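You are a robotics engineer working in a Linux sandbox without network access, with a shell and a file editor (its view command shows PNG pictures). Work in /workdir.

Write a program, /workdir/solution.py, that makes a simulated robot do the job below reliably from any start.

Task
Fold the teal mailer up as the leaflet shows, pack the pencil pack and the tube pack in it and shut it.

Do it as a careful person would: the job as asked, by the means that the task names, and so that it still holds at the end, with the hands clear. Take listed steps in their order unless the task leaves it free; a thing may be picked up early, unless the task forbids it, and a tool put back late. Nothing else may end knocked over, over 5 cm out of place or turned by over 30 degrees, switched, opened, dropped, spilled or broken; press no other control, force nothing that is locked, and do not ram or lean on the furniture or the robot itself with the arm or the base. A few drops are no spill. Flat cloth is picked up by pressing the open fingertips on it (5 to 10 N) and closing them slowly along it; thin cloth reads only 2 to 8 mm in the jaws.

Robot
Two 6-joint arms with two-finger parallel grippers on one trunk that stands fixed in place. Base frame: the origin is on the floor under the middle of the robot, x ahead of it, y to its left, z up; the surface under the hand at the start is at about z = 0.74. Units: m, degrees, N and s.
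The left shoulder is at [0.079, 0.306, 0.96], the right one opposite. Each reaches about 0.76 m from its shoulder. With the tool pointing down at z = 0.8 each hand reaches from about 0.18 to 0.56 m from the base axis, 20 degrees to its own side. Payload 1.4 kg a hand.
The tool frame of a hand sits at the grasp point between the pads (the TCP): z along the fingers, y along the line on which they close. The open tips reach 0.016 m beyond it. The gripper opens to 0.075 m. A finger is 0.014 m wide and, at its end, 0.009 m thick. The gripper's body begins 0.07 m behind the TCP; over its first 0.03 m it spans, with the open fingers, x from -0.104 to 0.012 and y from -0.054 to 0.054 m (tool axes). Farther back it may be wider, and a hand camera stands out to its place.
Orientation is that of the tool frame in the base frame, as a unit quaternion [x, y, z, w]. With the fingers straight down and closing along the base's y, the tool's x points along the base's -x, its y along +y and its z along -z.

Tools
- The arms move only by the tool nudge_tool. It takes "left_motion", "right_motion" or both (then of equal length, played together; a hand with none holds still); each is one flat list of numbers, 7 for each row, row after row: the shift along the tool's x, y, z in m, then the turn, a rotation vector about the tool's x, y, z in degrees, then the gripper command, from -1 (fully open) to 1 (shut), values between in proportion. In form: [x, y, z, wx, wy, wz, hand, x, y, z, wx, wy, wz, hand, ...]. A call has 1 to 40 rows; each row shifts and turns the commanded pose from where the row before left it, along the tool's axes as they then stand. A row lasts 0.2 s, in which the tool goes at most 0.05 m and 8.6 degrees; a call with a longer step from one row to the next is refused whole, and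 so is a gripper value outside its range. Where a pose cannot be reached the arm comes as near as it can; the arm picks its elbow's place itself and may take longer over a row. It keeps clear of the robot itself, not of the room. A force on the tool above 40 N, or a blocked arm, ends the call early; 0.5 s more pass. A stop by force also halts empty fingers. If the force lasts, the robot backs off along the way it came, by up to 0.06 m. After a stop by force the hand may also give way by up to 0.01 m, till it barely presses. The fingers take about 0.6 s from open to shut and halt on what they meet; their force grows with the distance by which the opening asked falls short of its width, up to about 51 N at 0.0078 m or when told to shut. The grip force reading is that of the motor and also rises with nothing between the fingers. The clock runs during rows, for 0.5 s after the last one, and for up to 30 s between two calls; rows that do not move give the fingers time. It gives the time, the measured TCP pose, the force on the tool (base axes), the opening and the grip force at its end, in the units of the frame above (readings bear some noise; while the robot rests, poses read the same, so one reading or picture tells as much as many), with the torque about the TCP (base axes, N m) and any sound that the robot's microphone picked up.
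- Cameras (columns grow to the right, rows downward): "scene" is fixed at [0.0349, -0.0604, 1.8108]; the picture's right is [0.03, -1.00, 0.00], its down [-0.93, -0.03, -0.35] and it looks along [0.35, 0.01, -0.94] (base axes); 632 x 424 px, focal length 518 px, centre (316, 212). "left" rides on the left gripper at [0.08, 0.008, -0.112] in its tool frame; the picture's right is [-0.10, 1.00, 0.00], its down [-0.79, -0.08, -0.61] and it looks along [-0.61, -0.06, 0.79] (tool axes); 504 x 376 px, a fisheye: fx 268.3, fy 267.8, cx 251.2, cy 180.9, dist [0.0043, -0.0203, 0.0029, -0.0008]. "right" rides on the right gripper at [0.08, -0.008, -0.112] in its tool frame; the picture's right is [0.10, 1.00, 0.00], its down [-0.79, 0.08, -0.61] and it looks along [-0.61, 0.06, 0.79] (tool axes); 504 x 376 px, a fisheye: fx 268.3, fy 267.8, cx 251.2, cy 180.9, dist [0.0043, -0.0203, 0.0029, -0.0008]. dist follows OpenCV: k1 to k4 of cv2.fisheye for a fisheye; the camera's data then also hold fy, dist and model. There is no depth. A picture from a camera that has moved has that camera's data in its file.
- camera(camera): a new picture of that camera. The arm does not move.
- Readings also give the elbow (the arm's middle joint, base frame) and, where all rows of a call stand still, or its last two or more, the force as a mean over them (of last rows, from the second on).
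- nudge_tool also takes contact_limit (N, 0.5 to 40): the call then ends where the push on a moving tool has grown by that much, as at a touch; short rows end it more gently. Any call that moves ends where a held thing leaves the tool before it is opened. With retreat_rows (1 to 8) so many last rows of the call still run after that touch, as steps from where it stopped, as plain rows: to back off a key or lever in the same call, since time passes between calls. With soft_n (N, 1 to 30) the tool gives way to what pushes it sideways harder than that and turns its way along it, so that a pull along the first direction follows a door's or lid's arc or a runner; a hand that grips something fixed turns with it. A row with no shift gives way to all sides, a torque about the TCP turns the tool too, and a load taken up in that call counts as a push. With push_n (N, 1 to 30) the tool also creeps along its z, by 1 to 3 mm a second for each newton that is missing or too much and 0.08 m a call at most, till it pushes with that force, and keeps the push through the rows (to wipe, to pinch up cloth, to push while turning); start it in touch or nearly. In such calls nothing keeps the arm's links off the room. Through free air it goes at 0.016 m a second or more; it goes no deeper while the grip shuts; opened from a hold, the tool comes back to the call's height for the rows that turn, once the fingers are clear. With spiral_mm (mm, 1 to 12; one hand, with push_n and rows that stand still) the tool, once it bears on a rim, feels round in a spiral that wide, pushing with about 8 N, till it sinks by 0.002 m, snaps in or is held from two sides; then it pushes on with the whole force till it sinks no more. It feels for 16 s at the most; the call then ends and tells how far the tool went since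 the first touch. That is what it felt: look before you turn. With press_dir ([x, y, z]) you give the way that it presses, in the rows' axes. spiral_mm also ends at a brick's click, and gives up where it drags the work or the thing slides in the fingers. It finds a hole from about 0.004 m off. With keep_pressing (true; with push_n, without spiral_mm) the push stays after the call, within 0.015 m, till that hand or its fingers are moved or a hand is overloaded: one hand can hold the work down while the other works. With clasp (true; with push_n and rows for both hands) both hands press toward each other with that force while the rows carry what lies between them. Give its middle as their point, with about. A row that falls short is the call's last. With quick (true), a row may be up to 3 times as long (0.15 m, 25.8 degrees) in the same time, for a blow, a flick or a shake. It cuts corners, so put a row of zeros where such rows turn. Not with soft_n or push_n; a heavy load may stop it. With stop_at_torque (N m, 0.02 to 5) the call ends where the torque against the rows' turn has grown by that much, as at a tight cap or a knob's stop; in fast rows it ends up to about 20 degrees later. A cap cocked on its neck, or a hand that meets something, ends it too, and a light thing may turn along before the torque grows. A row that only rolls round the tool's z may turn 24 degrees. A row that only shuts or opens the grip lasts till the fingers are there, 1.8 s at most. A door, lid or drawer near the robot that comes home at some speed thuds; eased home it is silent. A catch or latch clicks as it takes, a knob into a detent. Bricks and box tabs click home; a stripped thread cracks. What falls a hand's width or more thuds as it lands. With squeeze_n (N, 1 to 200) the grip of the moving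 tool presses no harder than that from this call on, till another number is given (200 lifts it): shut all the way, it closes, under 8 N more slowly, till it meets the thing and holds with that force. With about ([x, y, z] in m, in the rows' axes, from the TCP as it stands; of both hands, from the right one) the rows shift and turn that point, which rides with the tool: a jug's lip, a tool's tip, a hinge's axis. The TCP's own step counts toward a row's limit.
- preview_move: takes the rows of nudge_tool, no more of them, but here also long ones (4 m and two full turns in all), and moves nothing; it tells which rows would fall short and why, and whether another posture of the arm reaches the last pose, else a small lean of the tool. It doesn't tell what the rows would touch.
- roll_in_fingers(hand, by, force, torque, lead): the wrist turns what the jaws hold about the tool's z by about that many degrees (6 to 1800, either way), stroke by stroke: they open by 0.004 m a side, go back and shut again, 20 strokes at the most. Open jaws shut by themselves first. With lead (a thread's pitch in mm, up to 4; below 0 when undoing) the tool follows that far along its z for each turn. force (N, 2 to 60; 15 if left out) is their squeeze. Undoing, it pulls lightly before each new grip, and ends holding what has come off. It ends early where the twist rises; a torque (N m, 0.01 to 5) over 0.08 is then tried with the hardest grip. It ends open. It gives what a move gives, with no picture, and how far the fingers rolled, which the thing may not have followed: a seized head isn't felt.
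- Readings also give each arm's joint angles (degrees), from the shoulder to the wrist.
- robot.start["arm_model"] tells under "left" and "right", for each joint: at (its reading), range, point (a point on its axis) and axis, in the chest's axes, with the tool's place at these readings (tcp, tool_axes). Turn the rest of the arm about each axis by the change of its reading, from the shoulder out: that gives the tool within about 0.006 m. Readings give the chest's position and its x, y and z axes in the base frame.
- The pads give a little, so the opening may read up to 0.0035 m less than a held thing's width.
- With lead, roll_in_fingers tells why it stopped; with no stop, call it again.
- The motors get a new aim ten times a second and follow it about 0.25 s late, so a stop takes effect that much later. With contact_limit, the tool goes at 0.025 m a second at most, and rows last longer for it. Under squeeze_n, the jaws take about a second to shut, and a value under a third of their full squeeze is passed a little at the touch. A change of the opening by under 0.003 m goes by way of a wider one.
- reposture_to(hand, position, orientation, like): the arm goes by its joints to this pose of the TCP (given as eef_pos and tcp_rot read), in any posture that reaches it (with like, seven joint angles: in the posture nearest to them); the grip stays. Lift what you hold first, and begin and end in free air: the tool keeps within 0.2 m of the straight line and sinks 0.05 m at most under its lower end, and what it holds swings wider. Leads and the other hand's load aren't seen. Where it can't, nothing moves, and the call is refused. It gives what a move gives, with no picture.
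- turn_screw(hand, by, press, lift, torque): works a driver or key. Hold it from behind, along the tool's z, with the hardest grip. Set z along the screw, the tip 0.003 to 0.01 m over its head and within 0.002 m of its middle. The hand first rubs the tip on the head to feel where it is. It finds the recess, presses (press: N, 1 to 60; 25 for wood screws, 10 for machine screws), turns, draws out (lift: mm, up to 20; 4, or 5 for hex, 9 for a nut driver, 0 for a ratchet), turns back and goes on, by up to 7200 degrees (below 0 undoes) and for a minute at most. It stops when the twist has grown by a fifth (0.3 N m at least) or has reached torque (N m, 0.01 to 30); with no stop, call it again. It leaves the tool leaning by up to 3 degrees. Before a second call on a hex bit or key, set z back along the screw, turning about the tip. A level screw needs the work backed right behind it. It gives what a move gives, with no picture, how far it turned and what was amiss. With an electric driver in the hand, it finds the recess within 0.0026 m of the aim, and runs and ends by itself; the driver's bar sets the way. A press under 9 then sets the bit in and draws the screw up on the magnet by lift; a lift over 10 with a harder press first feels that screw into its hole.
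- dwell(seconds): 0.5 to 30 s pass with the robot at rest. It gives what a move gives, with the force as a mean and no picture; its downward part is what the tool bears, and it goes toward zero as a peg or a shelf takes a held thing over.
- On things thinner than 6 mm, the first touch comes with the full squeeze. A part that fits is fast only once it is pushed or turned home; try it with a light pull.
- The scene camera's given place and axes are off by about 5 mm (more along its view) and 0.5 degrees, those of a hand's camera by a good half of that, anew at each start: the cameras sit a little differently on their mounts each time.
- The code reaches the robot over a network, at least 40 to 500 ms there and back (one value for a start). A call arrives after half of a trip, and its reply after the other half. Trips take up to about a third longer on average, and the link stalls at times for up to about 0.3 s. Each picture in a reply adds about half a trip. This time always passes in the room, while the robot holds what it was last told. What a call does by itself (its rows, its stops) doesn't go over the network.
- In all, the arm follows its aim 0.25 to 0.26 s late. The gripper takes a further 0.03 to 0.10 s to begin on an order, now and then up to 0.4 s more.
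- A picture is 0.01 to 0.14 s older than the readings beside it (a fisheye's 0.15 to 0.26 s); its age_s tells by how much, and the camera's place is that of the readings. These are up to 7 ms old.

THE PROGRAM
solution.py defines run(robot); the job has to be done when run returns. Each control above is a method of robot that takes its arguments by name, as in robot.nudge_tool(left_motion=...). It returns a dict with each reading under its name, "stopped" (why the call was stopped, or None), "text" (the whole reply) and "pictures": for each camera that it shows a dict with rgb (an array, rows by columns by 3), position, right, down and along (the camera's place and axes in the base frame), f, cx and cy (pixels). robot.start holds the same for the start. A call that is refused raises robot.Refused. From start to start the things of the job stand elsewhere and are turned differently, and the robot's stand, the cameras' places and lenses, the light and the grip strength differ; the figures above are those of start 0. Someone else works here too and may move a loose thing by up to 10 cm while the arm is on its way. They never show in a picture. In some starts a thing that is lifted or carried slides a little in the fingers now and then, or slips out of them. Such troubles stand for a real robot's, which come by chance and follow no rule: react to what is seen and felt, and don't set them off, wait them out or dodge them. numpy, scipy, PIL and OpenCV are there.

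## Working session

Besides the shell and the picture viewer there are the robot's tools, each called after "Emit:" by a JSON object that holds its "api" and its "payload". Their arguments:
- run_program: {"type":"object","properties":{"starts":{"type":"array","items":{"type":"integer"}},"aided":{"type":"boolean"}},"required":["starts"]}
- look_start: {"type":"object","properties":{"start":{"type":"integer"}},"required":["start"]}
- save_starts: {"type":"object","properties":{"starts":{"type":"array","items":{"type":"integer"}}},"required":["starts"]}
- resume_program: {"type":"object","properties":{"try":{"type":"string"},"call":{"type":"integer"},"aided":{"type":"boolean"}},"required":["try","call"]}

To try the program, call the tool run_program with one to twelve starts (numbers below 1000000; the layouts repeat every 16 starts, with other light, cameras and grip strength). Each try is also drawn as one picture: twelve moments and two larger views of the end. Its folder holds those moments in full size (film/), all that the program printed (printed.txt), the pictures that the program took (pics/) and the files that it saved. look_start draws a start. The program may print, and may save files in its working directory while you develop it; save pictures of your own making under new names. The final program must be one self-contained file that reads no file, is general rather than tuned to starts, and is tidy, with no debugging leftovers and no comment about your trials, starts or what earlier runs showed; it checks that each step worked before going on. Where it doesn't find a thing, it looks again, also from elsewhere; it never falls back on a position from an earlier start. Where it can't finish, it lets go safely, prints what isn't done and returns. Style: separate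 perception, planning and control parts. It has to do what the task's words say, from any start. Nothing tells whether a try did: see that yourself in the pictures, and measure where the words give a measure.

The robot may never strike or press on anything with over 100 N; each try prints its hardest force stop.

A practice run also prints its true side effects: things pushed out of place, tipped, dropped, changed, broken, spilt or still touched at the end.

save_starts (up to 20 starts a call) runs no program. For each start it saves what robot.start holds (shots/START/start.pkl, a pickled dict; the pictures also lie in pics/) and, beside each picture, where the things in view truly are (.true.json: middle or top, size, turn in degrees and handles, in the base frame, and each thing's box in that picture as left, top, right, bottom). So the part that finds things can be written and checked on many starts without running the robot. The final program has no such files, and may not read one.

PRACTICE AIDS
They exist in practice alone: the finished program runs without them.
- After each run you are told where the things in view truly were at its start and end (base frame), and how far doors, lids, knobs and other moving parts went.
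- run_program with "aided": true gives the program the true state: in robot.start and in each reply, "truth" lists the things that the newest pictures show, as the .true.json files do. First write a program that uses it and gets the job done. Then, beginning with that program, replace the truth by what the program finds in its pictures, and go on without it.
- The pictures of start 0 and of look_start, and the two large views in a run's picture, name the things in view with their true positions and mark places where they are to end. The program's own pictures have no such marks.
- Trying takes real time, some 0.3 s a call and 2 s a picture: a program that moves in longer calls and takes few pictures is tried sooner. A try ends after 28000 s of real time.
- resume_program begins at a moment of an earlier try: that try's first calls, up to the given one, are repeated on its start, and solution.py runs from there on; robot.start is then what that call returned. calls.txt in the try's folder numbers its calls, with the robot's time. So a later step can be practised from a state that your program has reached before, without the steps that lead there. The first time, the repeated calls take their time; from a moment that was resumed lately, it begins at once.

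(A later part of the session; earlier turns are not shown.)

```bash
cd /workdir; cat src/a_geometry.py; cat src/b2_planning.py
```

```text
"""Fold the teal mailer, pack the two packs in it and shut it."""
import cv2
import numpy as np
from scipy.ndimage import map_coordinates
from scipy.optimize import least_squares
from scipy.spatial.transform import Rotation

# ======================================================================================
# Geometry
# ======================================================================================

HANDS = ("left", "right")
SIDE = {"left": 1.0, "right": -1.0}
OTHER = {"left": "right", "right": "left"}
EX, EY, UP = np.eye(3)
MM = 1e-3
TABLE = 0.74
TIP = 0.016


def sind(a):
    return np.sin(np.radians(a))


def cosd(a):
    return np.cos(np.radians(a))


def wrap(a, period=360.0):
    return (a + period / 2) % period - period / 2


def unit(v):
    v = np.asarray(v, float)
    return v / (np.linalg.norm(v, axis=-1, keepdims=True) + 1e-12)


def exp_rot(v):
    t = float(np.sqrt(v[0] ** 2 + v[1] ** 2 + v[2] ** 2)) + 1e-12
    k = np.array([[0, -v[2], v[1]], [v[2], 0, -v[0]], [-v[1], v[0], 0]]) / t
    return np.eye(3) + np.sin(t) * k + (1 - np.cos(t)) * k @ k


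def log_rot(R):
    return Rotation.from_matrix(R).as_rotvec()


def turn(axis, degrees):
    return exp_rot(unit(axis) * np.radians(degrees))


def pose(p=(0, 0, 0), R=np.eye(3)):
    T = np.eye(4)
    T[:3, :3], T[:3, 3] = R, p
    return T


def inverse(T):
    return pose(-T[:3, :3].T @ T[:3, 3], T[:3, :3].T)


def apply(T, points):
    return np.asarray(points, float) @ T[:3, :3].T + T[:3, 3]


def shifted(T, d):
    return pose(T[:3, 3] + d, T[:3, :3])


def nudged(T, twist):
    """T shifted by twist[:3] and turned about its own origin by twist[3:], in outer axes."""
    return pose(T[:3, 3] + twist[:3], exp_rot(twist[3:]) @ T[:3, :3])


def frame(z, x):
    z = unit(z)
    x = unit(x - z * np.dot(x, z))
    return np.column_stack([x, np.cross(z, x), z])


def table_pose(x, y, yaw):
    return pose([x, y, TABLE], turn(UP, yaw))


def yaw_of(T):
    return float(np.degrees(np.arctan2(T[1, 0], T[0, 0])))


def between(A, B, t):
    R = A[:3, :3] @ exp_rot(t * log_rot(A[:3, :3].T @ B[:3, :3]))
    return pose(A[:3, 3] * (1 - t) + B[:3, 3] * t, R)


def steps(A, B, shift, degrees):
    angle = np.degrees(np.linalg.norm(log_rot(A[:3, :3].T @ B[:3, :3])))
    return max(1, int(np.ceil(max(np.linalg.norm(A[:3, 3] - B[:3, 3]) / shift, angle / degrees) - 1e-9)))


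class Kinematics:
    """One arm's joint chain, all joints at zero, and its closed-form inverse."""

    LOW = np.radians([-148, -88, 2, -88, 2, -118])
    HIGH = np.radians([173, 118, 175, 88, 178, 118])

    def __init__(self, hand):
        s = self.side = SIDE[hand]
        y = 0.3 * s
        self.shoulder = np.array([0.06, y, 0.96])
        self.points = np.array([[0.06, y, 0.92], [0.08, y, 0.96], [0.08, y, 1.224],
                                [0.02, y, 1.469], [0.02, y, 1.543], [0.02, y, 1.543]])
        self.axes = np.array([[0, 0, -s], [0, 1, 0], [0, 1, 0], [0, 1, 0], [-s, 0, 0], [0, 1, 0]], float)
        self.tool = pose([0.064, y - s * 0.1663, 1.543], [[1, 0, 0], [0, 0, -s], [0, s, 0]])

    def chain(self, q):
        """The tool pose, and a point on each joint's axis with that axis."""
        T, points, axes = np.eye(4), [], []
        for p, a, angle in zip(self.points, self.axes, q):
            points.append(apply(T, p))
            axes.append(T[:3, :3] @ a)
            R = exp_rot(a * angle)
            T = T @ pose(p - R @ p, R)
        return T @ self.tool, np.array(points), np.array(axes)

    def forward(self, q):
        return self.chain(q)[0]

    def jacobian(self, q):
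        T, points, axes = self.chain(q)
        return np.vstack([np.cross(axes, T[:3, 3] - points).T, axes.T])

    def solve(self, T):
        """Joint angles for a tool pose, or None beyond the arm's length."""
        s, R = self.side, T[:3, :3]
        wrist = T[:3, 3] - 0.1663 * R[:, 2] - 0.044 * R[:, 0] - self.shoulder
        azimuth = np.arctan2(wrist[1], wrist[0])
        z = exp_rot([0, 0, -azimuth]) @ R[:, 2]
        pitch = np.arctan2(z[0], z[2]) % (2 * np.pi)
        r = np.hypot(wrist[0], wrist[1]) - 0.02 - 0.074 * np.sin(pitch)
        h = wrist[2] - 0.074 * np.cos(pitch)
        upper, fore, crank = 0.264, np.hypot(0.06, 0.245), np.arctan2(0.06, 0.245)
        c = (r * r + h * h - upper ** 2 - fore ** 2) / (2 * upper * fore)
        if abs(c) > 1:
            return None
        elbow = np.arccos(c)
        lift = np.arctan2(r, h) - np.arctan2(fore * np.sin(elbow), upper + fore * np.cos(elbow))
        q = np.array([-s * azimuth, lift, elbow + crank, pitch - lift - elbow - crank,
                      np.arccos(np.clip(-s * z[1], -1, 1)), 0.0])
        unrolled, _, axes = self.chain(q)
        x = unrolled[:3, 0]
        q[5] = np.arctan2(np.cross(x, R[:, 0]) @ axes[5], x @ R[:, 0])
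        return q

    def margin(self, T):
        """Degrees left to the nearest joint limit or to a stretched elbow."""
        q = self.solve(T)
        if q is None:
            return -90.0
        return float(np.degrees(min(np.minimum(q - self.LOW, self.HIGH - q).min(), q[2] - 0.4)))


KINEMATICS = {hand: Kinematics(hand) for hand in HANDS}


# ======================================================================================
# The mailer: u runs along its length, v toward the lid, w up
# ======================================================================================

CARD = 3 * MM
HALF_LENGTH, HALF_WIDTH, WALL = 88 * MM, 51.5 * MM, 58 * MM


class Panel:
    """A convex piece of the blank. Its outline (mm) begins and ends on its crease."""

    def __init__(self, name, parent, outward, outline, creases=()):
        self.name, self.parent = name, parent
        self.outline = np.column_stack([np.array(outline) * MM, np.zeros(len(outline))])
        self.hinge = (self.outline[0] + self.outline[-1]) / 2
        self.axis = np.cross([*outward, 0.0], UP)
        self.middle = self.outline.mean(0)
        self.along = unit(np.roll(self.outline, -1, 0) - self.outline)
        self.normals = np.cross(self.along, UP)
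        self.normals *= np.sign(((self.outline - self.middle) * self.normals).sum(1))[:, None]
        self.creases = {len(outline) - 1, *creases}

    def contains(self, points, margin=0.0):
        return (points @ self.normals.T - (self.outline * self.normals).sum(1) < margin).all(-1)


def _panels():
    def symmetric(half):
        return half + [(-u, v) for u, v in reversed(half)]

    corner = [(49 + 22 * cosd(a), 238 + 22 * sind(a)) for a in (0, 30, 60, 90)]
    panels = [
        Panel("floor", None, (1, 0), symmetric([(88, -51.5), (88, 51.5)]), (0, 1, 2)),
        Panel("front", "floor", (0, -1), symmetric([(85, -51.5), (85, -109.5)]), (0, 2)),
        Panel("back", "floor", (0, 1), symmetric([(85, 51.5), (85, 109.5)]), (0, 1, 2)),
        Panel("lid", "back", (0, 1), symmetric([(77, 109.5), (77, 209)]), (0, 1, 2)),
        Panel("tuck", "lid", (0, 1), symmetric([(71, 209)] + corner)),
    ]
    ear = [(85, 55), (130, 55), (130, 92), (108, 107), (85, 107)]
    wing = [(77, 114), (85, 116), (95, 121), (105, 129), (115, 140), (125, 154), (125, 186), (77, 203)]
    for s, tag in ((1, "+"), (-1, "-")):
        def add(name, parent, outline, creases=()):
            panels.append(Panel(name + tag, parent, (s, 0), [(s * u, v) for u, v in outline], creases))

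        add("front ear", "front", [(u, -v) for u, v in ear])
        add("back ear", "back", ear)
        add("wing", "lid", wing)
        add("outer", "floor", [(88, -53), (146.3, -53), (146.3, 53), (88, 53)], (1,))
        add("top", "outer" + tag, [(146.3, -49.5), (153, -49.5), (153, 49.5), (146.3, 49.5)], (1,))
        add("inner", "top" + tag, [(153, -49.5), (209.5, -47), (209.5, 47), (153, 49.5)])
    return panels


PANELS = _panels()
INDEX = {panel.name: k for k, panel in enumerate(PANELS)}
PARENT = [INDEX.get(panel.parent, -1) for panel in PANELS]


def panel_poses(M, angles):
    """For each panel, the motion from the flat blank's mid-plane to its place; angles in radians."""
    poses = [M @ pose([0, 0, CARD / 2])]
    for panel, parent, angle in zip(PANELS[1:], PARENT[1:], angles):
        R = exp_rot(panel.axis * angle)
        poses.append(poses[parent] @ pose(panel.hinge - R @ panel.hinge, R))
    return np.array(poses)


def carried_by():
    """Which panels (rows) each crease (columns) carries."""
    table = np.zeros((len(PANELS), len(PANELS)), bool)
    for k in range(1, len(PANELS)):
        table[k] = table[PARENT[k]]
        table[k, k] = True
    return table[:, 1:]


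CARRIED = carried_by()
from b_perception import *
from scipy.spatial import ConvexHull
# ======================================================================================
# Planning
# ======================================================================================

OPEN = 0.075
FINGER = 8 * MM
STIFFNESS = np.array([80, 80, 80, 10, 10, 10.0])
STICTION = np.radians([0.28, 0.88, 0.53, 0.52, 0.42, 0.45])
SAG = np.radians([0, 0, -0.22, 0.08, -0.05, 0])


class Setback(Exception):
    """A step did not go as planned."""


class Way:
    """A true tool pose, the jaws' opening, and the force and torque to exert at a point of the tool."""

    def __init__(self, T, opening=None, force=(0, 0, 0), point=(0, 0, TIP), torque=(0, 0, 0)):
        self.T, self.opening = T, opening
        self.force, self.point, self.torque = (np.array(v, float) for v in (force, point, torque))

    def toward(self, other, t):
        def mix(a, b):
            return a * (1 - t) + b * t

        point = mix(self.point, other.point)
        R = between(self.T, other.T, t)[:3, :3]
        p = mix(apply(self.T, point), apply(other.T, point)) - R @ point
        return Way(pose(p, R), mix(self.opening, other.opening), mix(self.force, other.force), point,
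                   mix(self.torque, other.torque))

    def wrench(self):
        return np.concatenate([self.force, np.cross(self.T[:3, :3] @ self.point, self.force) + self.torque])


def reach(M, p, R, point=(0, 0, TIP), opening=None, force=(0, 0, 0), torque=(0, 0, 0)):
    """The way that puts a point of the tool at p with orientation R, all given in the frame M."""
    return Way(M @ pose(np.asarray(p, float) - R @ point, R), opening, M[:3, :3] @ force, point, M[:3, :3] @ torque)


BALLS = np.array([[0, 0, 9], [92, 0, -123], [-50, 0, -90], [-44, 0, -166]]) * MM


def trunk_gap(T):
    """How far a hand keeps from the robot's own trunk and shoulders."""
    P = apply(T, BALLS)
    gaps = np.hypot(np.maximum(P[:, 0] - 0.153, 0), np.maximum(P[:, 2] - 0.86, 0)) - [0.025, 0.025, 0.07, 0.08]
    return min(gaps.min(), np.hypot(T[0, 3] - 0.06, abs(T[1, 3]) - 0.3) - 0.2)


def hand_gap(A, B):
    """How far two hands keep from each other."""
    radii = np.array([0.025, 0.025, 0.07, 0.07])
    return (np.linalg.norm(apply(A, BALLS)[:, None] - apply(B, BALLS), axis=2) - radii[:, None] - radii).min()


def comfort(hand, way):
    """The least margin of a way, in degrees to a joint's limit or millimetres to the trunk."""
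    kinematics = KINEMATICS[hand]
    margin = kinematics.margin(way.T)
    if margin < 0:
        return margin
    margin = min(margin, trunk_gap(way.T) / MM)
    if way.force.any():
        q = kinematics.solve(way.T)
        q = q + kinematics.jacobian(q).T @ way.wrench() / STIFFNESS
        margin = min(margin, np.degrees(np.minimum(q - kinematics.LOW, kinematics.HIGH - q).min()),
                     trunk_gap(kinematics.forward(q)) / MM)
    return margin


def cuboid(xs, ys, zs):
    return np.array([[x, y, z] for x in xs for y in ys for z in zs]) * MM


FINGER_SOLIDS = [cuboid((-7, 7), (0, 8), (-12, 16)), gripper_solids(0)[0] * [1, 1, 1] - [0, 0, 3 * MM]]
HAND_SOLIDS = [cuboid((-104, 12), (-54, 54), (-70, -100)), cuboid((-85, 0), (-40, 40), (-100, -200)),
               cuboid((0, 85), (-10, 10), (-105, -122)), cuboid((72, 114), (-24, 24), (-98, -145))]
FINGER_FACES, HAND_FACES = ([ConvexHull(solid).equations for solid in solids] for solids in (FINGER_SOLIDS, HAND_SOLIDS))


def _panel_samples(panel, spacing=12 * MM):
    low, high = panel.outline.min(0), panel.outline.max(0)
    grid = np.array([[u, v, 0] for u in np.arange(low[0], high[0], 2 * spacing) for v in np.arange(low[1], high[1], 2 * spacing)])
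    borders = [np.linspace(a, b, int(np.linalg.norm(b - a) / spacing) + 1, endpoint=False)
               for a, b in zip(panel.outline, np.roll(panel.outline, -1, 0))]
    return np.vstack([grid[panel.contains(grid)]] + borders)


PANEL_SAMPLES = [_panel_samples(panel) for panel in PANELS]


def mailer_points(M, angles):
    return np.vstack([apply(T, samples) for T, samples in zip(panel_poses(M, angles), PANEL_SAMPLES)])


def room_gap(T, opening, points):
    """How far a hand keeps from the table and from these points."""
    local = (points - T[:3, 3]) @ T[:3, :3]
    folded = np.column_stack([local[:, 0], abs(local[:, 1]) - opening / 2, local[:, 2]])
    gaps = [(X @ faces[:, :3].T + faces[:, 3]).max(1).min()
            for X, solids in ((folded, FINGER_FACES), (local, HAND_FACES)) for faces in solids]
    finger = np.vstack(FINGER_SOLIDS) + [0, opening / 2, 0]
    corners = np.vstack(HAND_SOLIDS + [finger, finger * [1, -1, 1]])
    return min(*gaps, apply(T, corners)[:, 2].min() - TABLE)


def raised(hand, T, lift):
    """A reachable pose this much above T, leaning toward the shoulder as far as it must."""
    p = T[:3, 3] + UP * lift
    home = unit((KINEMATICS[hand].shoulder - p) * [1, 1, 0])
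    tilt = np.cross(T[:3, 2], -UP)
    upright = exp_rot(unit(tilt) * np.arccos(np.clip(-T[2, 2], -1, 1))) @ T[:3, :3]
    easy = pose(p, turn(np.cross(UP, home), 35) @ upright)
    options = [between(pose(p, T[:3, :3]), easy, t) for t in np.linspace(0, 1, 7)]
    return next((S for S in options if comfort(hand, Way(S)) > 8), None)


def line(A, B):
    count = steps(A, B, 0.025, 8)
    return [between(A, B, (k + 1) / count) for k in range(count)]


def swing(hand, A, B):
    """Poses from A to B that turn each joint evenly and do not dip."""
    kinematics = KINEMATICS[hand]
    a, b = kinematics.solve(A), kinematics.solve(B)
    count = max(steps(A, B, 0.04, 8), int(np.degrees(abs(b - a).max()) / 8) + 1)
    poses = []
    for t in np.arange(1, count + 1) / count:
        T = kinematics.forward(a + (b - a) * t)
        high = shifted(T, UP * max(A[2, 3] * (1 - t) + B[2, 3] * t - T[2, 3], 0))
        poses.append(high if kinematics.margin(high) > 3 else T)
    return poses


def route(hand, start, goal, points, other):
    """Ways through free air from start to goal, clear of the points and of the other hand's pose."""
    if KINEMATICS[hand].margin(goal.T) < 0:
        raise Setback(f"the {hand} hand cannot reach {np.round(goal.T[:3, 3], 3)}")

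    def gap(T, opening):
        return min(room_gap(T, opening, points), hand_gap(T, other) + 0.02, trunk_gap(T) + 0.02)

    opening = max(start.opening, goal.opening)
    ends = [(way.T[:3, 3], gap(way.T, way.opening)) for way in (start, goal)]
    best = (-np.inf, None)
    for height in np.arange(0.74, 1.07, 0.04):
        A, B = (raised(hand, way.T, max(height - way.T[2, 3], 0)) if height > way.T[2, 3] else way.T for way in (start, goal))
        if A is None or B is None:
            continue
        ways = [Way(T, start.opening) for T in line(start.T, A)] + [Way(T, opening) for T in swing(hand, A, B)]
        ways += [Way(T, goal.opening) for T in line(B, goal.T)]
        slack = min(min(gap(way.T, way.opening) - min(0.03, *(g + 0.3 * np.linalg.norm(way.T[:3, 3] - p) for p, g in ends)),
                        KINEMATICS[hand].margin(way.T)) for way in ways)
        if slack > best[0]:
            best = (slack, ways)
        if slack > -2 * MM:
            break
    if best[0] < -0.03:
        raise Setback(f"the {hand} hand finds no free way to {np.round(goal.T[:3, 3], 3)}")
    return best[1][:-1] + [goal]
```

```bash
cd /workdir; cat src/c_control.py; cat dev/lab.py
```

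```text
from b2_planning import *
# ======================================================================================
# Control
# ======================================================================================


class Arm:
    """What one arm was told and what it read, and how both differ from where the tool truly is."""

    def __init__(self, hand, belief, reply):
        self.hand, self.belief, self.kinematics = hand, belief, KINEMATICS[hand]
        self.local, self.drift = np.zeros(6), np.zeros(6)
        self.take(reply)
        self.restart(self.width)

    def take(self, reply):
        self.read = pose(reply[self.hand + "_eef_pos"], Rotation.from_quat(reply[self.hand + "_tcp_rot"]).as_matrix())
        q = self.kinematics.solve(self.read)
        self.q = np.radians(np.delete(reply[self.hand + "_joint angles"], 2)) if q is None else q
        self.width = reply[self.hand + "_gripper_width"]
        self.force = np.array(reply[self.hand + "_force"])

    def restart(self, opening):
        self.told, self.way = self.read, Way(self.pose, opening)

    @property
    def offsets(self):
        return self.belief.x[Belief.JOINTS[self.hand]]

    @property
    def pose(self):
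        return nudged(self.kinematics.forward(self.q + self.offsets), self.local)

    def joints_for(self, T):
        q = self.kinematics.solve(nudged(T, -self.local))
        if q is None or (q - self.offsets < Kinematics.LOW).any() or (q - self.offsets > Kinematics.HIGH).any():
            raise Setback(f"the {self.hand} hand cannot reach {np.round(T[:3, 3], 3)}")
        return q - self.offsets

    def rows(self, ways, shift, degrees, hold):
        """Commanded poses and grips along the ways, led on for the joints' friction and give."""
        path, last = [], self.way
        for way in ways:
            way.opening = last.opening if way.opening is None else way.opening
            count = max(steps(last.T, way.T, shift, degrees), int(np.linalg.norm(way.force - last.force) / 5) + 1)
            path += [last.toward(way, (i + 1) / count) for i in range(count)]
            last = way
        joints = [self.joints_for(way.T) for way in [self.way] + path]
        rows, told = [], self.told
        for way, before, q in zip(path, joints, joints[1:]):
            self.drift = np.clip(self.drift + (q - before) / np.radians(0.1), -1, 1)
            aim = self.kinematics.forward(q + SAG + STICTION * self.drift + self.kinematics.jacobian(q).T @ way.wrench() / STIFFNESS)
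            count = steps(told, aim, 0.049, 8.5)
            grip = float(np.clip(1 - 2 * way.opening / OPEN, -1, 1))
            rows += [(between(told, aim, (i + 1) / count), grip) for i in range(count)]
            told = aim
        self.way = last
        return rows + rows[-1:] * hold


class Rig:
    """The robot's two arms and three cameras."""

    def __init__(self, robot):
        self.robot, self.belief = robot, Belief()
        self.random = np.random.default_rng(0)
        self.arms = {hand: Arm(hand, self.belief, robot.start) for hand in HANDS}
        self.mounts = {hand: find_mount(Picture(robot.start["pictures"][hand]), hand) for hand in HANDS}

    def move(self, ways, shift=0.04, degrees=8, hold=0, **options):
        """Move one hand or both along their ways."""
        rows = {hand: self.arms[hand].rows(way if isinstance(way, list) else [way], shift, degrees, hold)
                for hand, way in ways.items()}
        length = max(map(len, rows.values()))
        for first in range(0, length, 40):
            motions = {}
            for hand, path in rows.items():
                arm, numbers = self.arms[hand], []
                for T, grip in (path + path[-1:] * (length - len(path)))[first:first + 40]:
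                    step = inverse(arm.told) @ T
                    numbers += [*step[:3, 3], *np.degrees(log_rot(step[:3, :3])), grip]
                    arm.told = T
                motions[hand + "_motion"] = [round(float(n), 6) for n in numbers]
            self._take(self.robot.nudge_tool(**motions, **options))

    def obstacles(self):
        return mailer_points(self.belief.place(), self.belief.x[Belief.ANGLES])

    def route(self, hand, goal):
        arm = self.arms[hand]
        goal.opening = arm.way.opening if goal.opening is None else goal.opening
        return route(hand, arm.way, goal, self.obstacles(), self.arms[OTHER[hand]].pose)

    def _take(self, reply):
        trouble = reply["stopped"]
        for hand, arm in self.arms.items():
            arm.take(reply)
            short = [reply[key] for key in reply if key.startswith(hand) and "out of reach" in key]
            if reply["stopped"] or short:
                arm.restart(arm.way.opening)
                trouble = trouble or f"the {hand} hand fell short: {short[0]}"
        if trouble:
            raise Setback(trouble)

    def sight(self, camera):
        picture = Picture(self.robot.camera(camera=camera)["pictures"][camera])
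        arms = {hand: (arm.q, arm.width) for hand, arm in self.arms.items()}
        return Sighting(self.belief, picture, arms, *((camera, self.mounts[camera]) if camera in HANDS else ()))

    def accept(self, sighting, x, P):
        """Take over a fit; the arms' ways keep meaning the poses that the arms are in."""
        before = {hand: arm.pose for hand, arm in self.arms.items()}
        self.belief.x, self.belief.P = x, P
        if sighting.hand:
            self.arms[sighting.hand].local = x[Belief.LOCAL].copy()
        for hand, arm in self.arms.items():
            arm.way.T = arm.pose @ inverse(before[hand]) @ arm.way.T

    def look(self, camera):
        sighting = self.sight(camera)
        x, P, outline, match = sighting.fit(self.random)
        self.accept(sighting, x, P)
        return sighting, outline, match
"""dev harness: logs, prints truth"""
import sys,pickle; sys.path.insert(0,'/workdir/dev')
from viz import *
from c_control import *
class Spy:
    def __init__(s,r): s.r=r; s.start=r.start; s.n=0; s.ang={}; s.M=None; s.tilt=0; s.things={}; s.last=r.start; s.log=[]; s.note(r.start); s.Refused=r.Refused
    def note(s,res):
        s.fresh=set()
        for t in res.get('truth',[]):
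            n=t['name'].replace('teal mailer ',''); s.things[n]=t
            if n in NAMES: s.ang[NAMES[n]]=t['now']; s.fresh.add(NAMES[n])
            if n=='teal mailer': s.M=table_pose(*t['centre'][:2],t['yaw']); s.tilt=t['tilt']; s.z=t['centre'][2]
        if 'left_eef_pos' in res: s.last=res
    def __getattr__(s,k):
        def call(**kw):
            res=getattr(s.r,k)(**kw); s.n+=1; s.note(res)
            extra={a:b for a,b in res.items() if not a.startswith(('left_','right_','chest','left joints','right joints')) and a not in('taken','time','text','pictures','truth','stopped')}
            if extra: print('   EXTRA',extra)
            if k=='camera': s.log.append(dict(n=s.n,cam=kw['camera'],pic=res['pictures'][kw['camera']],state={k:v for k,v in s.last.items() if k not in('text','pictures','truth')},ang=dict(s.ang),fresh=s.fresh,M=s.M,tilt=s.tilt,things=dict(s.things)))
            return res
        return call
f0=lambda v:'['+' '.join('%.0f'%x for x in v)+']'
class Lab(Rig):
    def __init__(g,robot,state=None):
        g.spy=Spy(robot)
        if state:
            g.robot,g.belief,g.random=g.spy,Belief(),np.random.default_rng(0); g.arms={h:Arm(h,g.belief,robot.start) for h in HANDS}
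        else: super().__init__(g.spy)
        g.views=[]; g.flex=[]; g.cheat=True
        if state:
            d=pickle.load(open(state,'rb')); g.belief.x,g.belief.P,g.mounts=d['x'],d['P'],d['mounts']
            for h,a in g.arms.items(): a.local,a.drift,a.told,a.way=d[h]
            for k,v in d['ang'].items(): g.spy.ang.setdefault(k,v)
            g.spy.n=d['n']; g.spy.M=d['M'] if g.spy.M is None else g.spy.M
    def _take(g,reply):
        if not reply['stopped']:
            for h,a in g.arms.items(): g.flex.append((h,a.told,read_T(reply,h),np.r_[reply[h+'_force'],reply[h+'_ft_torque']],a.drift.copy(),a.way.force.copy()))
        super()._take(reply)
    def mark(g,name):
        pickle.dump(dict(x=g.belief.x,P=g.belief.P,mounts=g.mounts,ang=g.spy.ang,n=g.spy.n,M=g.spy.M,**{h:(a.local,a.drift,a.told,a.way) for h,a in g.arms.items()}),open(name+'.st','wb')); print('MARK',name,g.spy.n)
    def truth_prior(g):
        g.belief.expect_place(g.spy.M,.001,.6)
        for k,v in g.spy.ang.items(): g.belief.expect_angle(k,v,1.5 if k in g.spy.fresh or abs(v)<1 else 8)
    def look(g,c):
        if g.cheat:
            pic=Picture(g.robot.camera(camera=c)['pictures'][c]); g.truth_prior()
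            s=Sighting(g.belief,pic,{h:(a.q,a.width) for h,a in g.arms.items()},*((c,g.mounts[c]) if c in HANDS else ()))
            x,P,o,m=s.fit(g.random); g.accept(s,x,P)
        else: s,o,m=super().look(c)
        print('   look',c,len(m),'%.2f'%(m>.4).mean(),'local',f0(g.belief.x[40:43]*1e3),np.degrees(g.belief.x[43:]).round(1))
        Image.fromarray(overlay(s,g.belief.x,o,m,1.25 if c in HANDS else 1,'%d'%g.spy.n)).save('v%03d.png'%g.spy.n)
        return s,o,m
    def obstacles(g):
        if g.cheat: g.truth_prior()
        return super().obstacles()
    @property
    def M(g): return g.spy.M if g.cheat else g.belief.place()
    def st(g,tag,hands='lr',only=None):
        s=g.spy; M=s.M; out=[]
        for h,a in g.arms.items():
            if h[0] in hands:
                p=a.way.point; now=apply(inverse(M)@a.pose,p); want=apply(inverse(M)@a.way.T,p)
                out.append('|%s%s e%s F%s w%.0f g%.0f'%(h[0].upper(),f0(now*1e3),f0((now-want)*1e3),f0(M[:3,:3].T@a.force),a.width*1e3,s.last[h+'_gripper_force']))
        ang=' '.join('%s=%.0f%s'%(k,v,'' if k in s.fresh else '*') for k,v in sorted(s.ang.items()) if (abs(v)>1.5 if only is None else any(o in k for o in only)))
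        print(s.n,tag,'t%.0f'%s.last['time'],f0([*M[:2,3]*1e3,yaw_of(M)])+('' if not s.tilt else 'tilt%d'%s.tilt),ang,*out)
    def snap(g,c,name=None):
        Image.fromarray(g.robot.camera(camera=c)['pictures'][c]['rgb']).save((name or 's%03d'%g.spy.n)+'.png')
    def save(g): pickle.dump(dict(log=g.spy.log,flex=g.flex,mounts=g.mounts),open('log.pkl','wb'))
def lab(robot,fn,state=None):
    g=Lab(robot,state)
    try: fn(g)
    except Setback as e: print('SETBACK',e); g.st('end')
    finally: g.save()
```

```bash
cd /workdir; cat dev/lid.py; cat dev/ops2.py
```

```text
from clear import *
def tray(lid,back=85,**k):
    d={'back':back,'front':88,'lid':lid,'tuck':11}
    for t in '+-': d.update({'front ear'+t:90,'back ear'+t:90,'outer'+t:90,'top'+t:90,'inner'+t:90})
    d.update(k); return d
def lidf(back,lid): return pose(np.array([0,51.5+58*cosd(back),1.5+58*sind(back)])*MM,turn(EX,back+lid))
def at(M,p,R,s=1,op=0.,F=(0,0,0),pt=(0,0,TIP)):
    """tool point pt at p (mm, given for side +), mirrored to side s"""
    T=mirror(pose(np.array(p,float)*MM-R@np.array(pt,float),R),s)
    return Way(M@T,op,M[:3,:3]@(np.array(F,float)*[s,1,1]),np.array(pt)*[1,s,1])
def put(g,h,name,w):
    t=g.spy.things[name]; P=table_pose(*t['centre'][:2],t['yaw']); M=g.M; best=(-999,)
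    for s in (1,-1):
        for b in (-25,-10,0,10,25):
            R=frame(-UP,EX*s)@turn(EY,b); G=pose([0,0,.007+.007*sind(abs(b))]-R[:,2]*TIP,R)
            for flip in (0,180):
                Q=M@pose([0,.002,w],turn(UP,flip))
                m=min(min(ease(h,shifted(X@G,UP*z)) for X in (P,Q) for z in (0,.07)),25)
                m=min(m,2*min(v[0] for v in gaps(inverse(M)@Q@G,.047,cloud(tray(-45))).values() if v[1]!='table'))-abs(b)*.1
                if m>best[0]: best=(m,G,Q,b)
    m,G,Q,b=best; print('put',name,'margin %.0f b %d'%(m,b))
    g.move({h:g.route(h,Way(shifted(P@G,UP*.06),.07))},squeeze_n=25); g.move({h:Way(P@G,.07)},shift=.012)
    g.move({h:Way(P@G,0)},hold=6); g.st('gripped',h[0],()); f=g.arms[h].force.copy()
    g.move({h:Way(shifted(P@G,UP*.08),0)},shift=.02); g.move({h:g.route(h,Way(shifted(Q@G,UP*.075),0))})
    g.move({h:[Way(shifted(Q@G,UP*.01),0),Way(Q@G,0,-UP*3)]},shift=.012); g.st('set',h[0],())
    T=g.arms[h].pose; g.move({h:[Way(T,0),Way(T,.047)]},hold=2,squeeze_n=200); g.move({h:Way(shifted(T,UP*.08),.047)},shift=.02)
def lid_at(M,L,p,lu,lv,roll,s,op,F=(0,0,0),pt=(0,0,TIP)):
    return at(M,apply(L,np.array(p)*MM)/MM,aim(lu,lv,roll),s,op,L[:3,:3]@np.array(F,float),pt)
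LU=45
def raise_lid(g,h,s,only):
    M=g.M; b=g.spy.ang['back']; L=lidf(b,g.spy.ang['lid']); U=lidf(b,90-b)
    entry=lid_at(M,L,(70,70,-5),57,3,-40,s,.075); out=Way(shifted(entry.T,-entry.T[:3,2]*.085),.075)
    g.move({h:g.route(h,out)}); g.move({h:entry},shift=.015); g.st('astride',h[0],only)
    g.move({h:[lid_at(M,lidf(b,-25),(62,62,0),51,3,-20,s,.05),lid_at(M,U,(55,58,0),LU,0,0,s,.024)]},shift=.010,degrees=5); g.st('raised',h[0],only)
    g.move({h:lid_at(M,U,(55,58,0),LU,0,0,s,0)},hold=3)
    g.move({h:lid_at(M,U,(55,58,0),LU,0,0,s,0,(0,-5,0))}); g.st('clamped',h[0],only)
def wing_key(M,U,s,th,rho=35,a=58,push=1.,behind=7):
    """front finger's tip on the wing's outer face; the rear finger stays behind the lid"""
    u,n=77+rho*cosd(th)+1.5*sind(th),rho*sind(th)-1.5*cosd(th)
    pad=n-8*np.clip((105-th)/30,0,1); rear=min(pad,-behind)
    F=push*1.7*(.4*max(th,0)+12)/rho*np.array([-sind(th),0,cosd(th)])*(th>0)
    return lid_at(M,U,(u+5,a-5,(pad+rear)/2),LU,0,0,s,(pad-rear)*MM,F)
def roll_wing(g,h,s,only,U=None):
    M=g.M; b=g.spy.ang['back']; U=lidf(b,90-b) if U is None else U
    k=wing_key(M,U,s,-18); g.move({h:g.route(h,Way(shifted(k.T,-k.T[:3,2]*.06),0))+[k]},shift=.02); g.st('behind',h[0],only)
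    g.move({h:[wing_key(M,U,s,t) for t in (5,25,45,65)]},shift=.008); g.st('w65',h[0],only)
    g.move({h:[wing_key(M,U,s,t) for t in (85,105,125)]},shift=.008); g.st('w125','lr',only)
    g.move({h:[wing_key(M,U,s,145,behind=4),lid_at(M,U,(52,53,1.5),LU,0,0,s,0)]},shift=.008,squeeze_n=18,hold=5); g.st('flat',h[0],only)
def leave_wing(g,h,s,only,U=None):
    M=g.M; b=g.spy.ang['back']; U=lidf(b,90-b) if U is None else U
    g.move({h:[wing_key(M,U,s,t,push=0,behind=10) for t in (145,120,95,75)]+[Way(shifted(wing_key(M,U,s,75).T,M[:3,:3]@[s*.05,0,.04]))]},shift=.012,squeeze_n=200); g.st('left',h[0],only)
def need(g,ok,what):
    if not ok: raise Setback(what)
def roll_side(g,h,s,only=None):
    o=OTHER[h]; M=g.M
    g.move({h:g.route(h,side_tip(M,240,60,s))}); g.look(h); M=g.M; held=inverse(M)@g.arms[o].way.T
    g.move({h:side_tip(M,228,14,s)},shift=.015)
    g.move({o:[Way(M@held,0),Way(tilted(M,s,9)@held,0)]},degrees=3); g.st('tilt','lr',only); g.snap(h); need(g,g.spy.tilt>5,'no tilt')
    g.move({h:[side_tip(M,196,15,s),side_tip(M,190,22,s)]},shift=.012)
    g.move({o:[Way(M@held,0),Way(M@held,0,-UP*10)]},degrees=3); g.st('down',h[0],only)
    finish_side(g,h,s,only)
def finish_side(g,h,s,only=None):
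    M=g.M
    g.move({h:[side_way(M,k,s) for k in SIDEK[1:6]]},shift=.012,degrees=4); g.st('over',h[0],only)
    g.move({h:[side_way(M,k,s) for k in SIDEK[6:-2]]},shift=.012,degrees=4); g.st('side',h[0],only)
    g.move({h:Way(side_way(M,SIDEK[-2],s).T,0)},shift=.012,degrees=4,squeeze_n=22,hold=5); g.st('shut',h[0],only)
    T=side_way(M,SIDEK[-1],s).T
    g.move({h:Way(T,0,-UP*3)},degrees=3,hold=3,squeeze_n=6); g.st('upright',h[0],only)
    g.move({h:[Way(T,0,-UP*12),Way(shifted(T,-UP*.014),0,-UP*20)]},shift=.004,hold=2); g.st('slid',h[0],only)
    g.move({h:Way(g.arms[h].pose,0,-UP*10)})
def packs_and_wings(g):
    only=('lid','wing','back','tuck')
    put(g,'right','tube pack',.003); park(g,'right'); put(g,'left','pencil pack',.020); g.mark('packed')
    M=g.M; R=aim(35,-12,0); g.move({'left':[at(M,(25,-5,95),R,-1),at(M,(25,-5,45),R,-1),at(M,(25,-5,41),R,-1,F=(0,0,-10))]},shift=.015); g.st('hold','l',only)
    raise_lid(g,'right',1,only); g.mark('raised')
    g.move({'left':[at(M,(25,-5,41),R,-1),at(M,(35,-5,110),R,-1)]},shift=.02)
    roll_wing(g,'left',-1,only); g.mark('wing1')
    M=g.M; b=g.spy.ang['back']; U=lidf(b,90-b)
    g.move({'right':[lid_at(M,U,(55,58,0),LU,0,0,1,.024)]*3+[lid_at(M,U,(135,110,0),LU,0,0,1,.024)]},shift=.02); g.st('unclamped','lr',only)
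    roll_wing(g,'right',1,only); leave_wing(g,'right',1,only); g.mark('wing2'); g.snap('scene')
def raise_keys(M,b,l,s):
    L=lidf(b,l); U=lidf(b,90-b); rear=lambda F,p,o,op: lid_at(M,F,p,*o,s,op,pt=(0,-op/2,TIP))
    return [lid_at(M,L,(42,72,-7),60,5,-42,s,.075),rear(L,(52,70,-12),(57,4,-34),.07),rear(lidf(b,-25),(52,60,-5),(51,2,-18),.06),rear(U,(50,55,-2),(LU,0,0),.04),lid_at(M,U,(50,55,0),LU,0,0,s,0)]
def raise_lid(g,h,s,only):
    M=g.M; b=g.spy.ang['back']; K=raise_keys(M,b,g.spy.ang['lid'],s); U=lidf(90,0)
    g.move({h:g.route(h,Way(shifted(K[0].T,-K[0].T[:3,2]*.11),.075))}); g.move({h:K[0]},shift=.015); g.st('astride',h[0],only)
    K=raise_keys(M,89,g.spy.ang['lid']-(89-b),s)
    g.move({h:K[1:4]},shift=.010,degrees=5); g.st('raised',h[0],only)
    g.move({h:K[4]},hold=3)
    g.move({h:lid_at(M,lidf(89,1),(50,55,0),LU,0,0,s,0,(0,-7,0))}); g.st('clamped',h[0],only)
def hold_front(g,h,s,u=38,w=22):
    M=g.M; R=aim(20,0,0)
    g.move({h:g.route(h,at(M,(u,-52,100),R,s,.03))+[at(M,(u,-52,w),R,s,.03)]},shift=.025); g.move({h:at(M,(u,-52,w),R,s,0)},hold=3,squeeze_n=200)
    g.move({h:at(M,(u,-52,w),R,s,0,(0,0,-8))}); g.st('hold',h[0],())
def let_go(g,h,op=.03,back=.08):
    T=g.arms[h].pose; g.move({h:[Way(T,0),Way(T,op),Way(T,op),Way(T,op),Way(shifted(T,-T[:3,2]*back),op)]},shift=.02,squeeze_n=200)
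def wing_key(M,U,s,th,rho=35,a=58,push=1.,behind=13):
    u,n=77+rho*cosd(th)+1.5*sind(th),rho*sind(th)-1.5*cosd(th)
    pad=n-8*np.clip((105-th)/30,0,1); rear=min(pad,-behind)
    F=push*1.7*(.4*max(th,0)+12)/rho*np.array([-sind(th),0,cosd(th)])*(th>0)
    return lid_at(M,U,(u+5,a-5,(pad+rear)/2),LU,0,0,s,(pad-rear)*MM,F)
def roll_wing(g,h,s,only):
    M=g.M; U=lidf(91,g.spy.ang['lid'])
    k=wing_key(M,U,s,-20); g.move({h:g.route(h,Way(shifted(k.T,-k.T[:3,2]*.06),0))+[k]},shift=.02); g.st('behind',h[0],only)
    g.move({h:[wing_key(M,U,s,t,r) for t,r in ((5,34),(25,36),(45,39),(65,39))]},shift=.008); g.st('w65',h[0],only)
    g.move({h:[wing_key(M,U,s,t) for t in (85,105,125)]},shift=.008); g.st('w125','lr',only)
    g.move({h:[wing_key(M,U,s,140,behind=10),lid_at(M,U,(52,53,1.5),LU,0,0,s,0)]},shift=.008,hold=3); g.st('flat',h[0],only)
    need(g,g.spy.ang['wing'+'+-'[s<0]]>150,'wing')
    g.move({h:lid_at(M,U,(52,53,1.5),LU,0,0,s,0,(0,-7,0))})
def leave_wing(g,h,s,only):
    M=g.M; U=lidf(91,g.spy.ang['lid'])
    g.move({h:[lid_at(M,U,(52,53,1.5),LU,0,0,s,0)]+[wing_key(M,U,s,t,push=0) for t in (140,120,95,75)]+[Way(shifted(wing_key(M,U,s,75).T,M[:3,:3]@[s*.05,0,.04]))]},shift=.012,squeeze_n=200); g.st('left',h[0],only)
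def Dv(a): return np.array([0,cosd(a),sind(a)])
def tuck_key(M,phi,t,lv,s=1,push=1.,r=38,u=-12,lu=28,back=90,lid_torque=None,off=0):
    """closed tip on the tuck's outer face; phi: lid from upright"""
    HL=np.array([u,51.5,1.5])+58*Dv(back); HT=HL+99.5*Dv(90+phi); a=90+phi+t; n=Dv(a-90); R=aim(lu,lv,0)
    c=(tip_corners()-[0,0,TIP])@R.T/MM; k=(c@n).argmin(); p=HT+r*Dv(a)+n*(1.5+off-c[k]@n); P=p+c[k]
    tt=2.7*(.4*max(t,0)+12); tl=3*(.4*phi+12)*(phi>0) if lid_torque is None else lid_torque
    if t<80: F=-n*tt/r*(t>0)
    else:
        A=np.array([[-(P-H)[2],(P-H)[1]] for H in (HT,HL)]); F=np.r_[0,np.linalg.solve(A,[tt,tl])]
    return at(M,p,R,s,0,F*push)
def stop_key(M,s,v=63,w=46,u=42,F=0): return at(M,(u,v,w),aim(42,16,10),s,0,(0,-F,0))
def sweep_tuck(g,h,s,only):
    M=g.M; k=tuck_key(M,0,-15,8,s); g.move({h:g.route(h,Way(shifted(k.T,UP*.035),0))+[k]},shift=.02); g.st('behind',h[0],only)
    g.move({h:[tuck_key(M,0,t,lv,s) for t,lv in ((5,8),(25,6),(45,3),(65,0),(85,-3),(100,-6),(112,-8))]},shift=.008); g.st('swept','lr',only)
def steer(g,h,s,only):
    o=OTHER[h]; leave_wing(g,o,-s,only); M=g.M
    g.move({o:g.route(o,stop_key(M,-s,80,60,70))+[stop_key(M,-s,70),stop_key(M,-s,F=1)]},shift=.02); g.st('stop','lr',only); g.mark('stop')
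    for keys in (((10,114,-10),(20,115,-12),(30,116,-14)),((40,117,-17),(50,118,-20)),((56,118,-21),(62,118,-22)),((69,112,-22),)):
        g.move({h:[tuck_key(M,*k,s) for k in keys],o:stop_key(M,-s,F=4*sind(keys[-1][0]))},shift=.008); g.st('steer %d'%keys[-1][0],'lr',only)
    g.mark('in')
    g.move({h:[tuck_key(M,69,104,-22,s,0),tuck_key(M,69,104,-22,s,0,off=12),at(M,(0,-60,125),aim(20,-15,0),s)],o:stop_key(M,-s)},shift=.012); g.st('released','lr',only)
    g.move({h:[at(M,(0,-30,112),aim(20,-10,0),s),at(M,(0,-34,80),aim(20,-10,0),s,F=(0,0,-3)),at(M,(0,-36,63),aim(20,-10,0),s,F=(0,0,-5))]},shift=.008); g.st('pressed','lr',only)
    g.move({h:at(M,(0,-36,130),aim(20,-10,0),s),o:[stop_key(M,-s,80),stop_key(M,-s,90,110,110)]},shift=.02); g.st('off','',only)
from feas import *
class Section:
    """x outward from a crease, w up; the hand closes across the crease"""
    def __init__(s,name,h,sign,along,beta=0):
        H,o,s.L,_=FLAP[name]; s.name,s.h,s.beta=name,h,beta; s.out=np.r_[o,0.]; ax=np.cross(s.out,UP); s.cam=ax*sign; s.H=np.r_[H,0]+ax*along; s.sg=ysign(s.out,s.cam)
    def pt(s,off): return np.array([0,s.sg*off,TIP])
    def way(s,M,x,w,lean,off=0,op=None,F=(0,0),beta=0):
        return reach(M,s.H+s.out*x+UP*w,lean_R(s.out,s.cam,lean)@turn(EY,beta),s.pt(off),op,s.out*F[0]+UP*F[1])
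    def now(s,g,M,off):
        d=here(g,s.h,M,s.pt(off))-s.H; return d@s.out,d[2]
    def lean(s,g,M):
        y=(inverse(M)@g.arms[s.h].pose)[:3,1]*s.sg; return -np.degrees(np.arctan2(y[2],y@s.out))
    def held(s,M,t,r,up=0,N=0,op=0.):
        return s.way(M,r*cosd(t),CARD/2+up+r*sind(t),90-t,0,op,(0,-N),s.beta)
def best_pinch(M,name,hands=HANDS,N=26):
    res=[]
    for h in hands:
        for sg in (1,-1):
            for a in FLAP[name][3]:
                s=Section(name,h,sg,a); res.append((min([ease(h,s.way(M,.02,0,l).T,-UP*N) for l in (3,-20,-40)]+[ease(h,s.way(M,.02,.07,0).T)]),s))
    m,s=max(res,key=lambda r:r[0]); print('pinch',name,s.h,s.cam,s.H,'margin %.0f'%m); return s
def best_clamp(name,path,hands=HANDS,betas=(0,)):
    res=[]
    for h in hands:
        for sg in (1,-1):
            for a in FLAP[name][3]:
                for b in betas:
                    s=Section(name,h,sg,a,b); res.append((min([ease(h,s.held(M,t,s.L-.02).T) for M,t in path]+[ease(h,s.way(path[0][0],s.L+.012,w,38,.026,beta=b).T) for w in (0,.07)]),s))
    m,s=max(res,key=lambda r:r[0]); print('clamp',name,s.h,s.cam,s.H,s.beta,'margin %.0f'%m); return s
def pinch2(g,s,amax=42,N=26,S=12,a0=-2.5,steps_=1):
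    h=s.h; arm=g.arms[h]; M=g.M; d=OPEN; x=s.L+.006-d-FINGER; off=lambda dd:-(dd/2+FINGER)
    g.move({h:g.route(h,s.way(M,x,.07,-a0,off(d),d))+[s.way(M,x,.022,-a0,off(d))]}); g.look(h); M=g.M
    g.move({h:s.way(M,x,.010,-a0,off(d))},shift=.004); x-=(s.now(g,M,off(d))[0]-x)*.7
    g.move({h:s.way(M,x,.003,-a0,off(d),F=(0,-1))},shift=.002); g.st('touch',h[0])
    x,w=s.now(g,M,off(d)); g.move({h:[s.way(M,x,.002,-a0,off(d),F=(0,-N))]}); g.st('press lean %.1f'%s.lean(g,M),h[0])
    x,w=s.now(g,M,off(d)); g.move({h:s.way(M,x,w,-a0,off(d-.005),s.L-.005,(0,-N))},squeeze_n=S,hold=4); g.st('squeeze lean %.1f'%s.lean(g,M),h[0])
    for a in np.linspace(a0,amax,steps_+1)[1:]:
        x,w=s.now(g,M,off(arm.width)); g.move({h:s.way(M,x,w,-a,off(arm.width),s.L-.006,(0,-N))},degrees=4); g.st('lift lean %.1f'%s.lean(g,M),h[0])
    o=off(arm.width); x,w=s.now(g,M,o)
    g.move({h:s.way(M,x,w,-amax,o,d,(0,-N*.5))},hold=2,squeeze_n=200)
    g.move({h:[s.way(M,x,.003,-amax,o),s.way(M,x,.025,5-amax,o),s.way(M,x,.08,0,o)]},shift=.02); g.st('open',h[0])
def clamp(g,s,t0,depth=.018,lean=38,gap=.036):
    h=s.h; arm=g.arms[h]; M=g.M; r=s.L-depth; low=gap/2+FINGER
    ex,ew=s.L*cosd(t0)+.0015*sind(t0),s.L*sind(t0)
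    w=max(.004,ew-depth*cosd(lean)-FINGER*sind(lean)-.002); x=ex-depth*sind(lean)+FINGER*cosd(lean)+.002
    W=lambda x,w: s.way(M,x,w,lean,low,gap,beta=s.beta)
    g.move({h:g.route(h,W(x+.03,.07))+[W(x+.03,w+.008)]}); g.look(h); M=g.M
    g.move({h:[W(x+.025,w),W(x,w)]},shift=.008); g.st('under',h[0])
    t=max(t0,90-lean)+5
    mid=s.way(M,x,w+.002,lean,.005+FINGER,.010,beta=s.beta)
    g.move({h:[W(x,w).toward(mid,k/3) for k in (1,2,3)]+[s.held(M,t,r,op=.005),s.held(M,t+5,r)]},degrees=3,hold=2); g.st('clamped',h[0])
    s.M,s.t,s.r=M,t+5,r
def bend(g,s,t,M1=None,up=0,N=1,hold=0,degrees=7):
    M1=s.M if M1 is None else M1; n=max(steps(s.M,M1,.03,8),int(abs(t-s.t)/8)+1)
    g.move({s.h:[s.held(between(s.M,M1,k),s.t+(t-s.t)*k,s.r,up,N) for k in np.arange(1,n+1)/n]},degrees=degrees,hold=hold); s.M,s.t=M1,t
    g.st('bend %d lean %.0f'%(t,s.lean(g,s.M)),s.h[0])
def unclamp(g,s,gap=.03):
    g.move({s.h:s.held(s.M,s.t,s.r,op=gap)},hold=2); g.st('opened',s.h[0]); g.move({s.h:s.held(s.M,s.t,s.r+.05,op=gap)},shift=.02); g.st('off',s.h[0])
def polar(r,a): return r*cosd(a),r*sind(a)
BACK=[(235,70,40,0),(235,17,40,0),(188,16,42,0),(*polar(180,22),52,0),(*polar(140,52),52,.5),(*polar(90,78),48,1.5),(*polar(48,90),42,3),(*polar(43,120),40,4),(*polar(43,140),38,5),(*polar(43,158),38,6)]
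def stroke_ways(s,M,table):
    out=[]
    for x,w,lean,F in table:
        a=np.degrees(np.arctan2(w,x)); out.append(s.way(M,x*MM,w*MM+CARD/2,lean,-FINGER,0,(-F*sind(a),F*cosd(a)),s.beta))
    return out
def hold_way(M,p,out,cam,lean,N=0,up=0,beta=0):
    out=np.array(out,float); R=lean_R(out,cam,lean)@turn(EY,beta)
    return reach(M,np.array(p,float)+UP*up,R,np.array([0,ysign(out,cam)*FINGER,TIP]),0,-UP*N)
def wease(h,w): return ease(h,w.T,w.force)
def regrip(g,s,t0,t=88,depth=.018,gap=.04,look=True):
    """clamp a standing wall from above"""
    h=s.h; arm=g.arms[h]; M=g.M; r=s.L-depth; x=(s.L-depth/2)*cosd(t0); w=r*sind(t0)
    W=lambda up,op=gap: s.way(M,x,w+up,90-t,0,op,beta=s.beta)
    g.move({h:g.route(h,W(.06))+[W(.04)]})
    if look: g.look(h); M=g.M
    g.move({h:[W(0),W(0,gap*.6).toward(s.held(M,t,r,op=gap*.6),.3),s.held(M,t,r,op=.012),s.held(M,t,r)]},shift=.012,hold=3); g.st('clamped',h[0])
    s.M,s.t,s.r=M,t,r
def chain(s,M,th,phi,psi,d,op=0.,T=0,N=0):
    """s: back section. wall at th, lid at phi, tuck at psi (absolute); tip d beyond the tuck crease"""
    D=lambda a:np.array([cosd(a),sind(a)])
    p=WALL*D(th)+.0995*D(phi)+d*D(psi)
    return s.way(M,p[0],p[1]+CARD/2,90-psi,0,op,T*D(phi)-[0,N],s.beta)
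```

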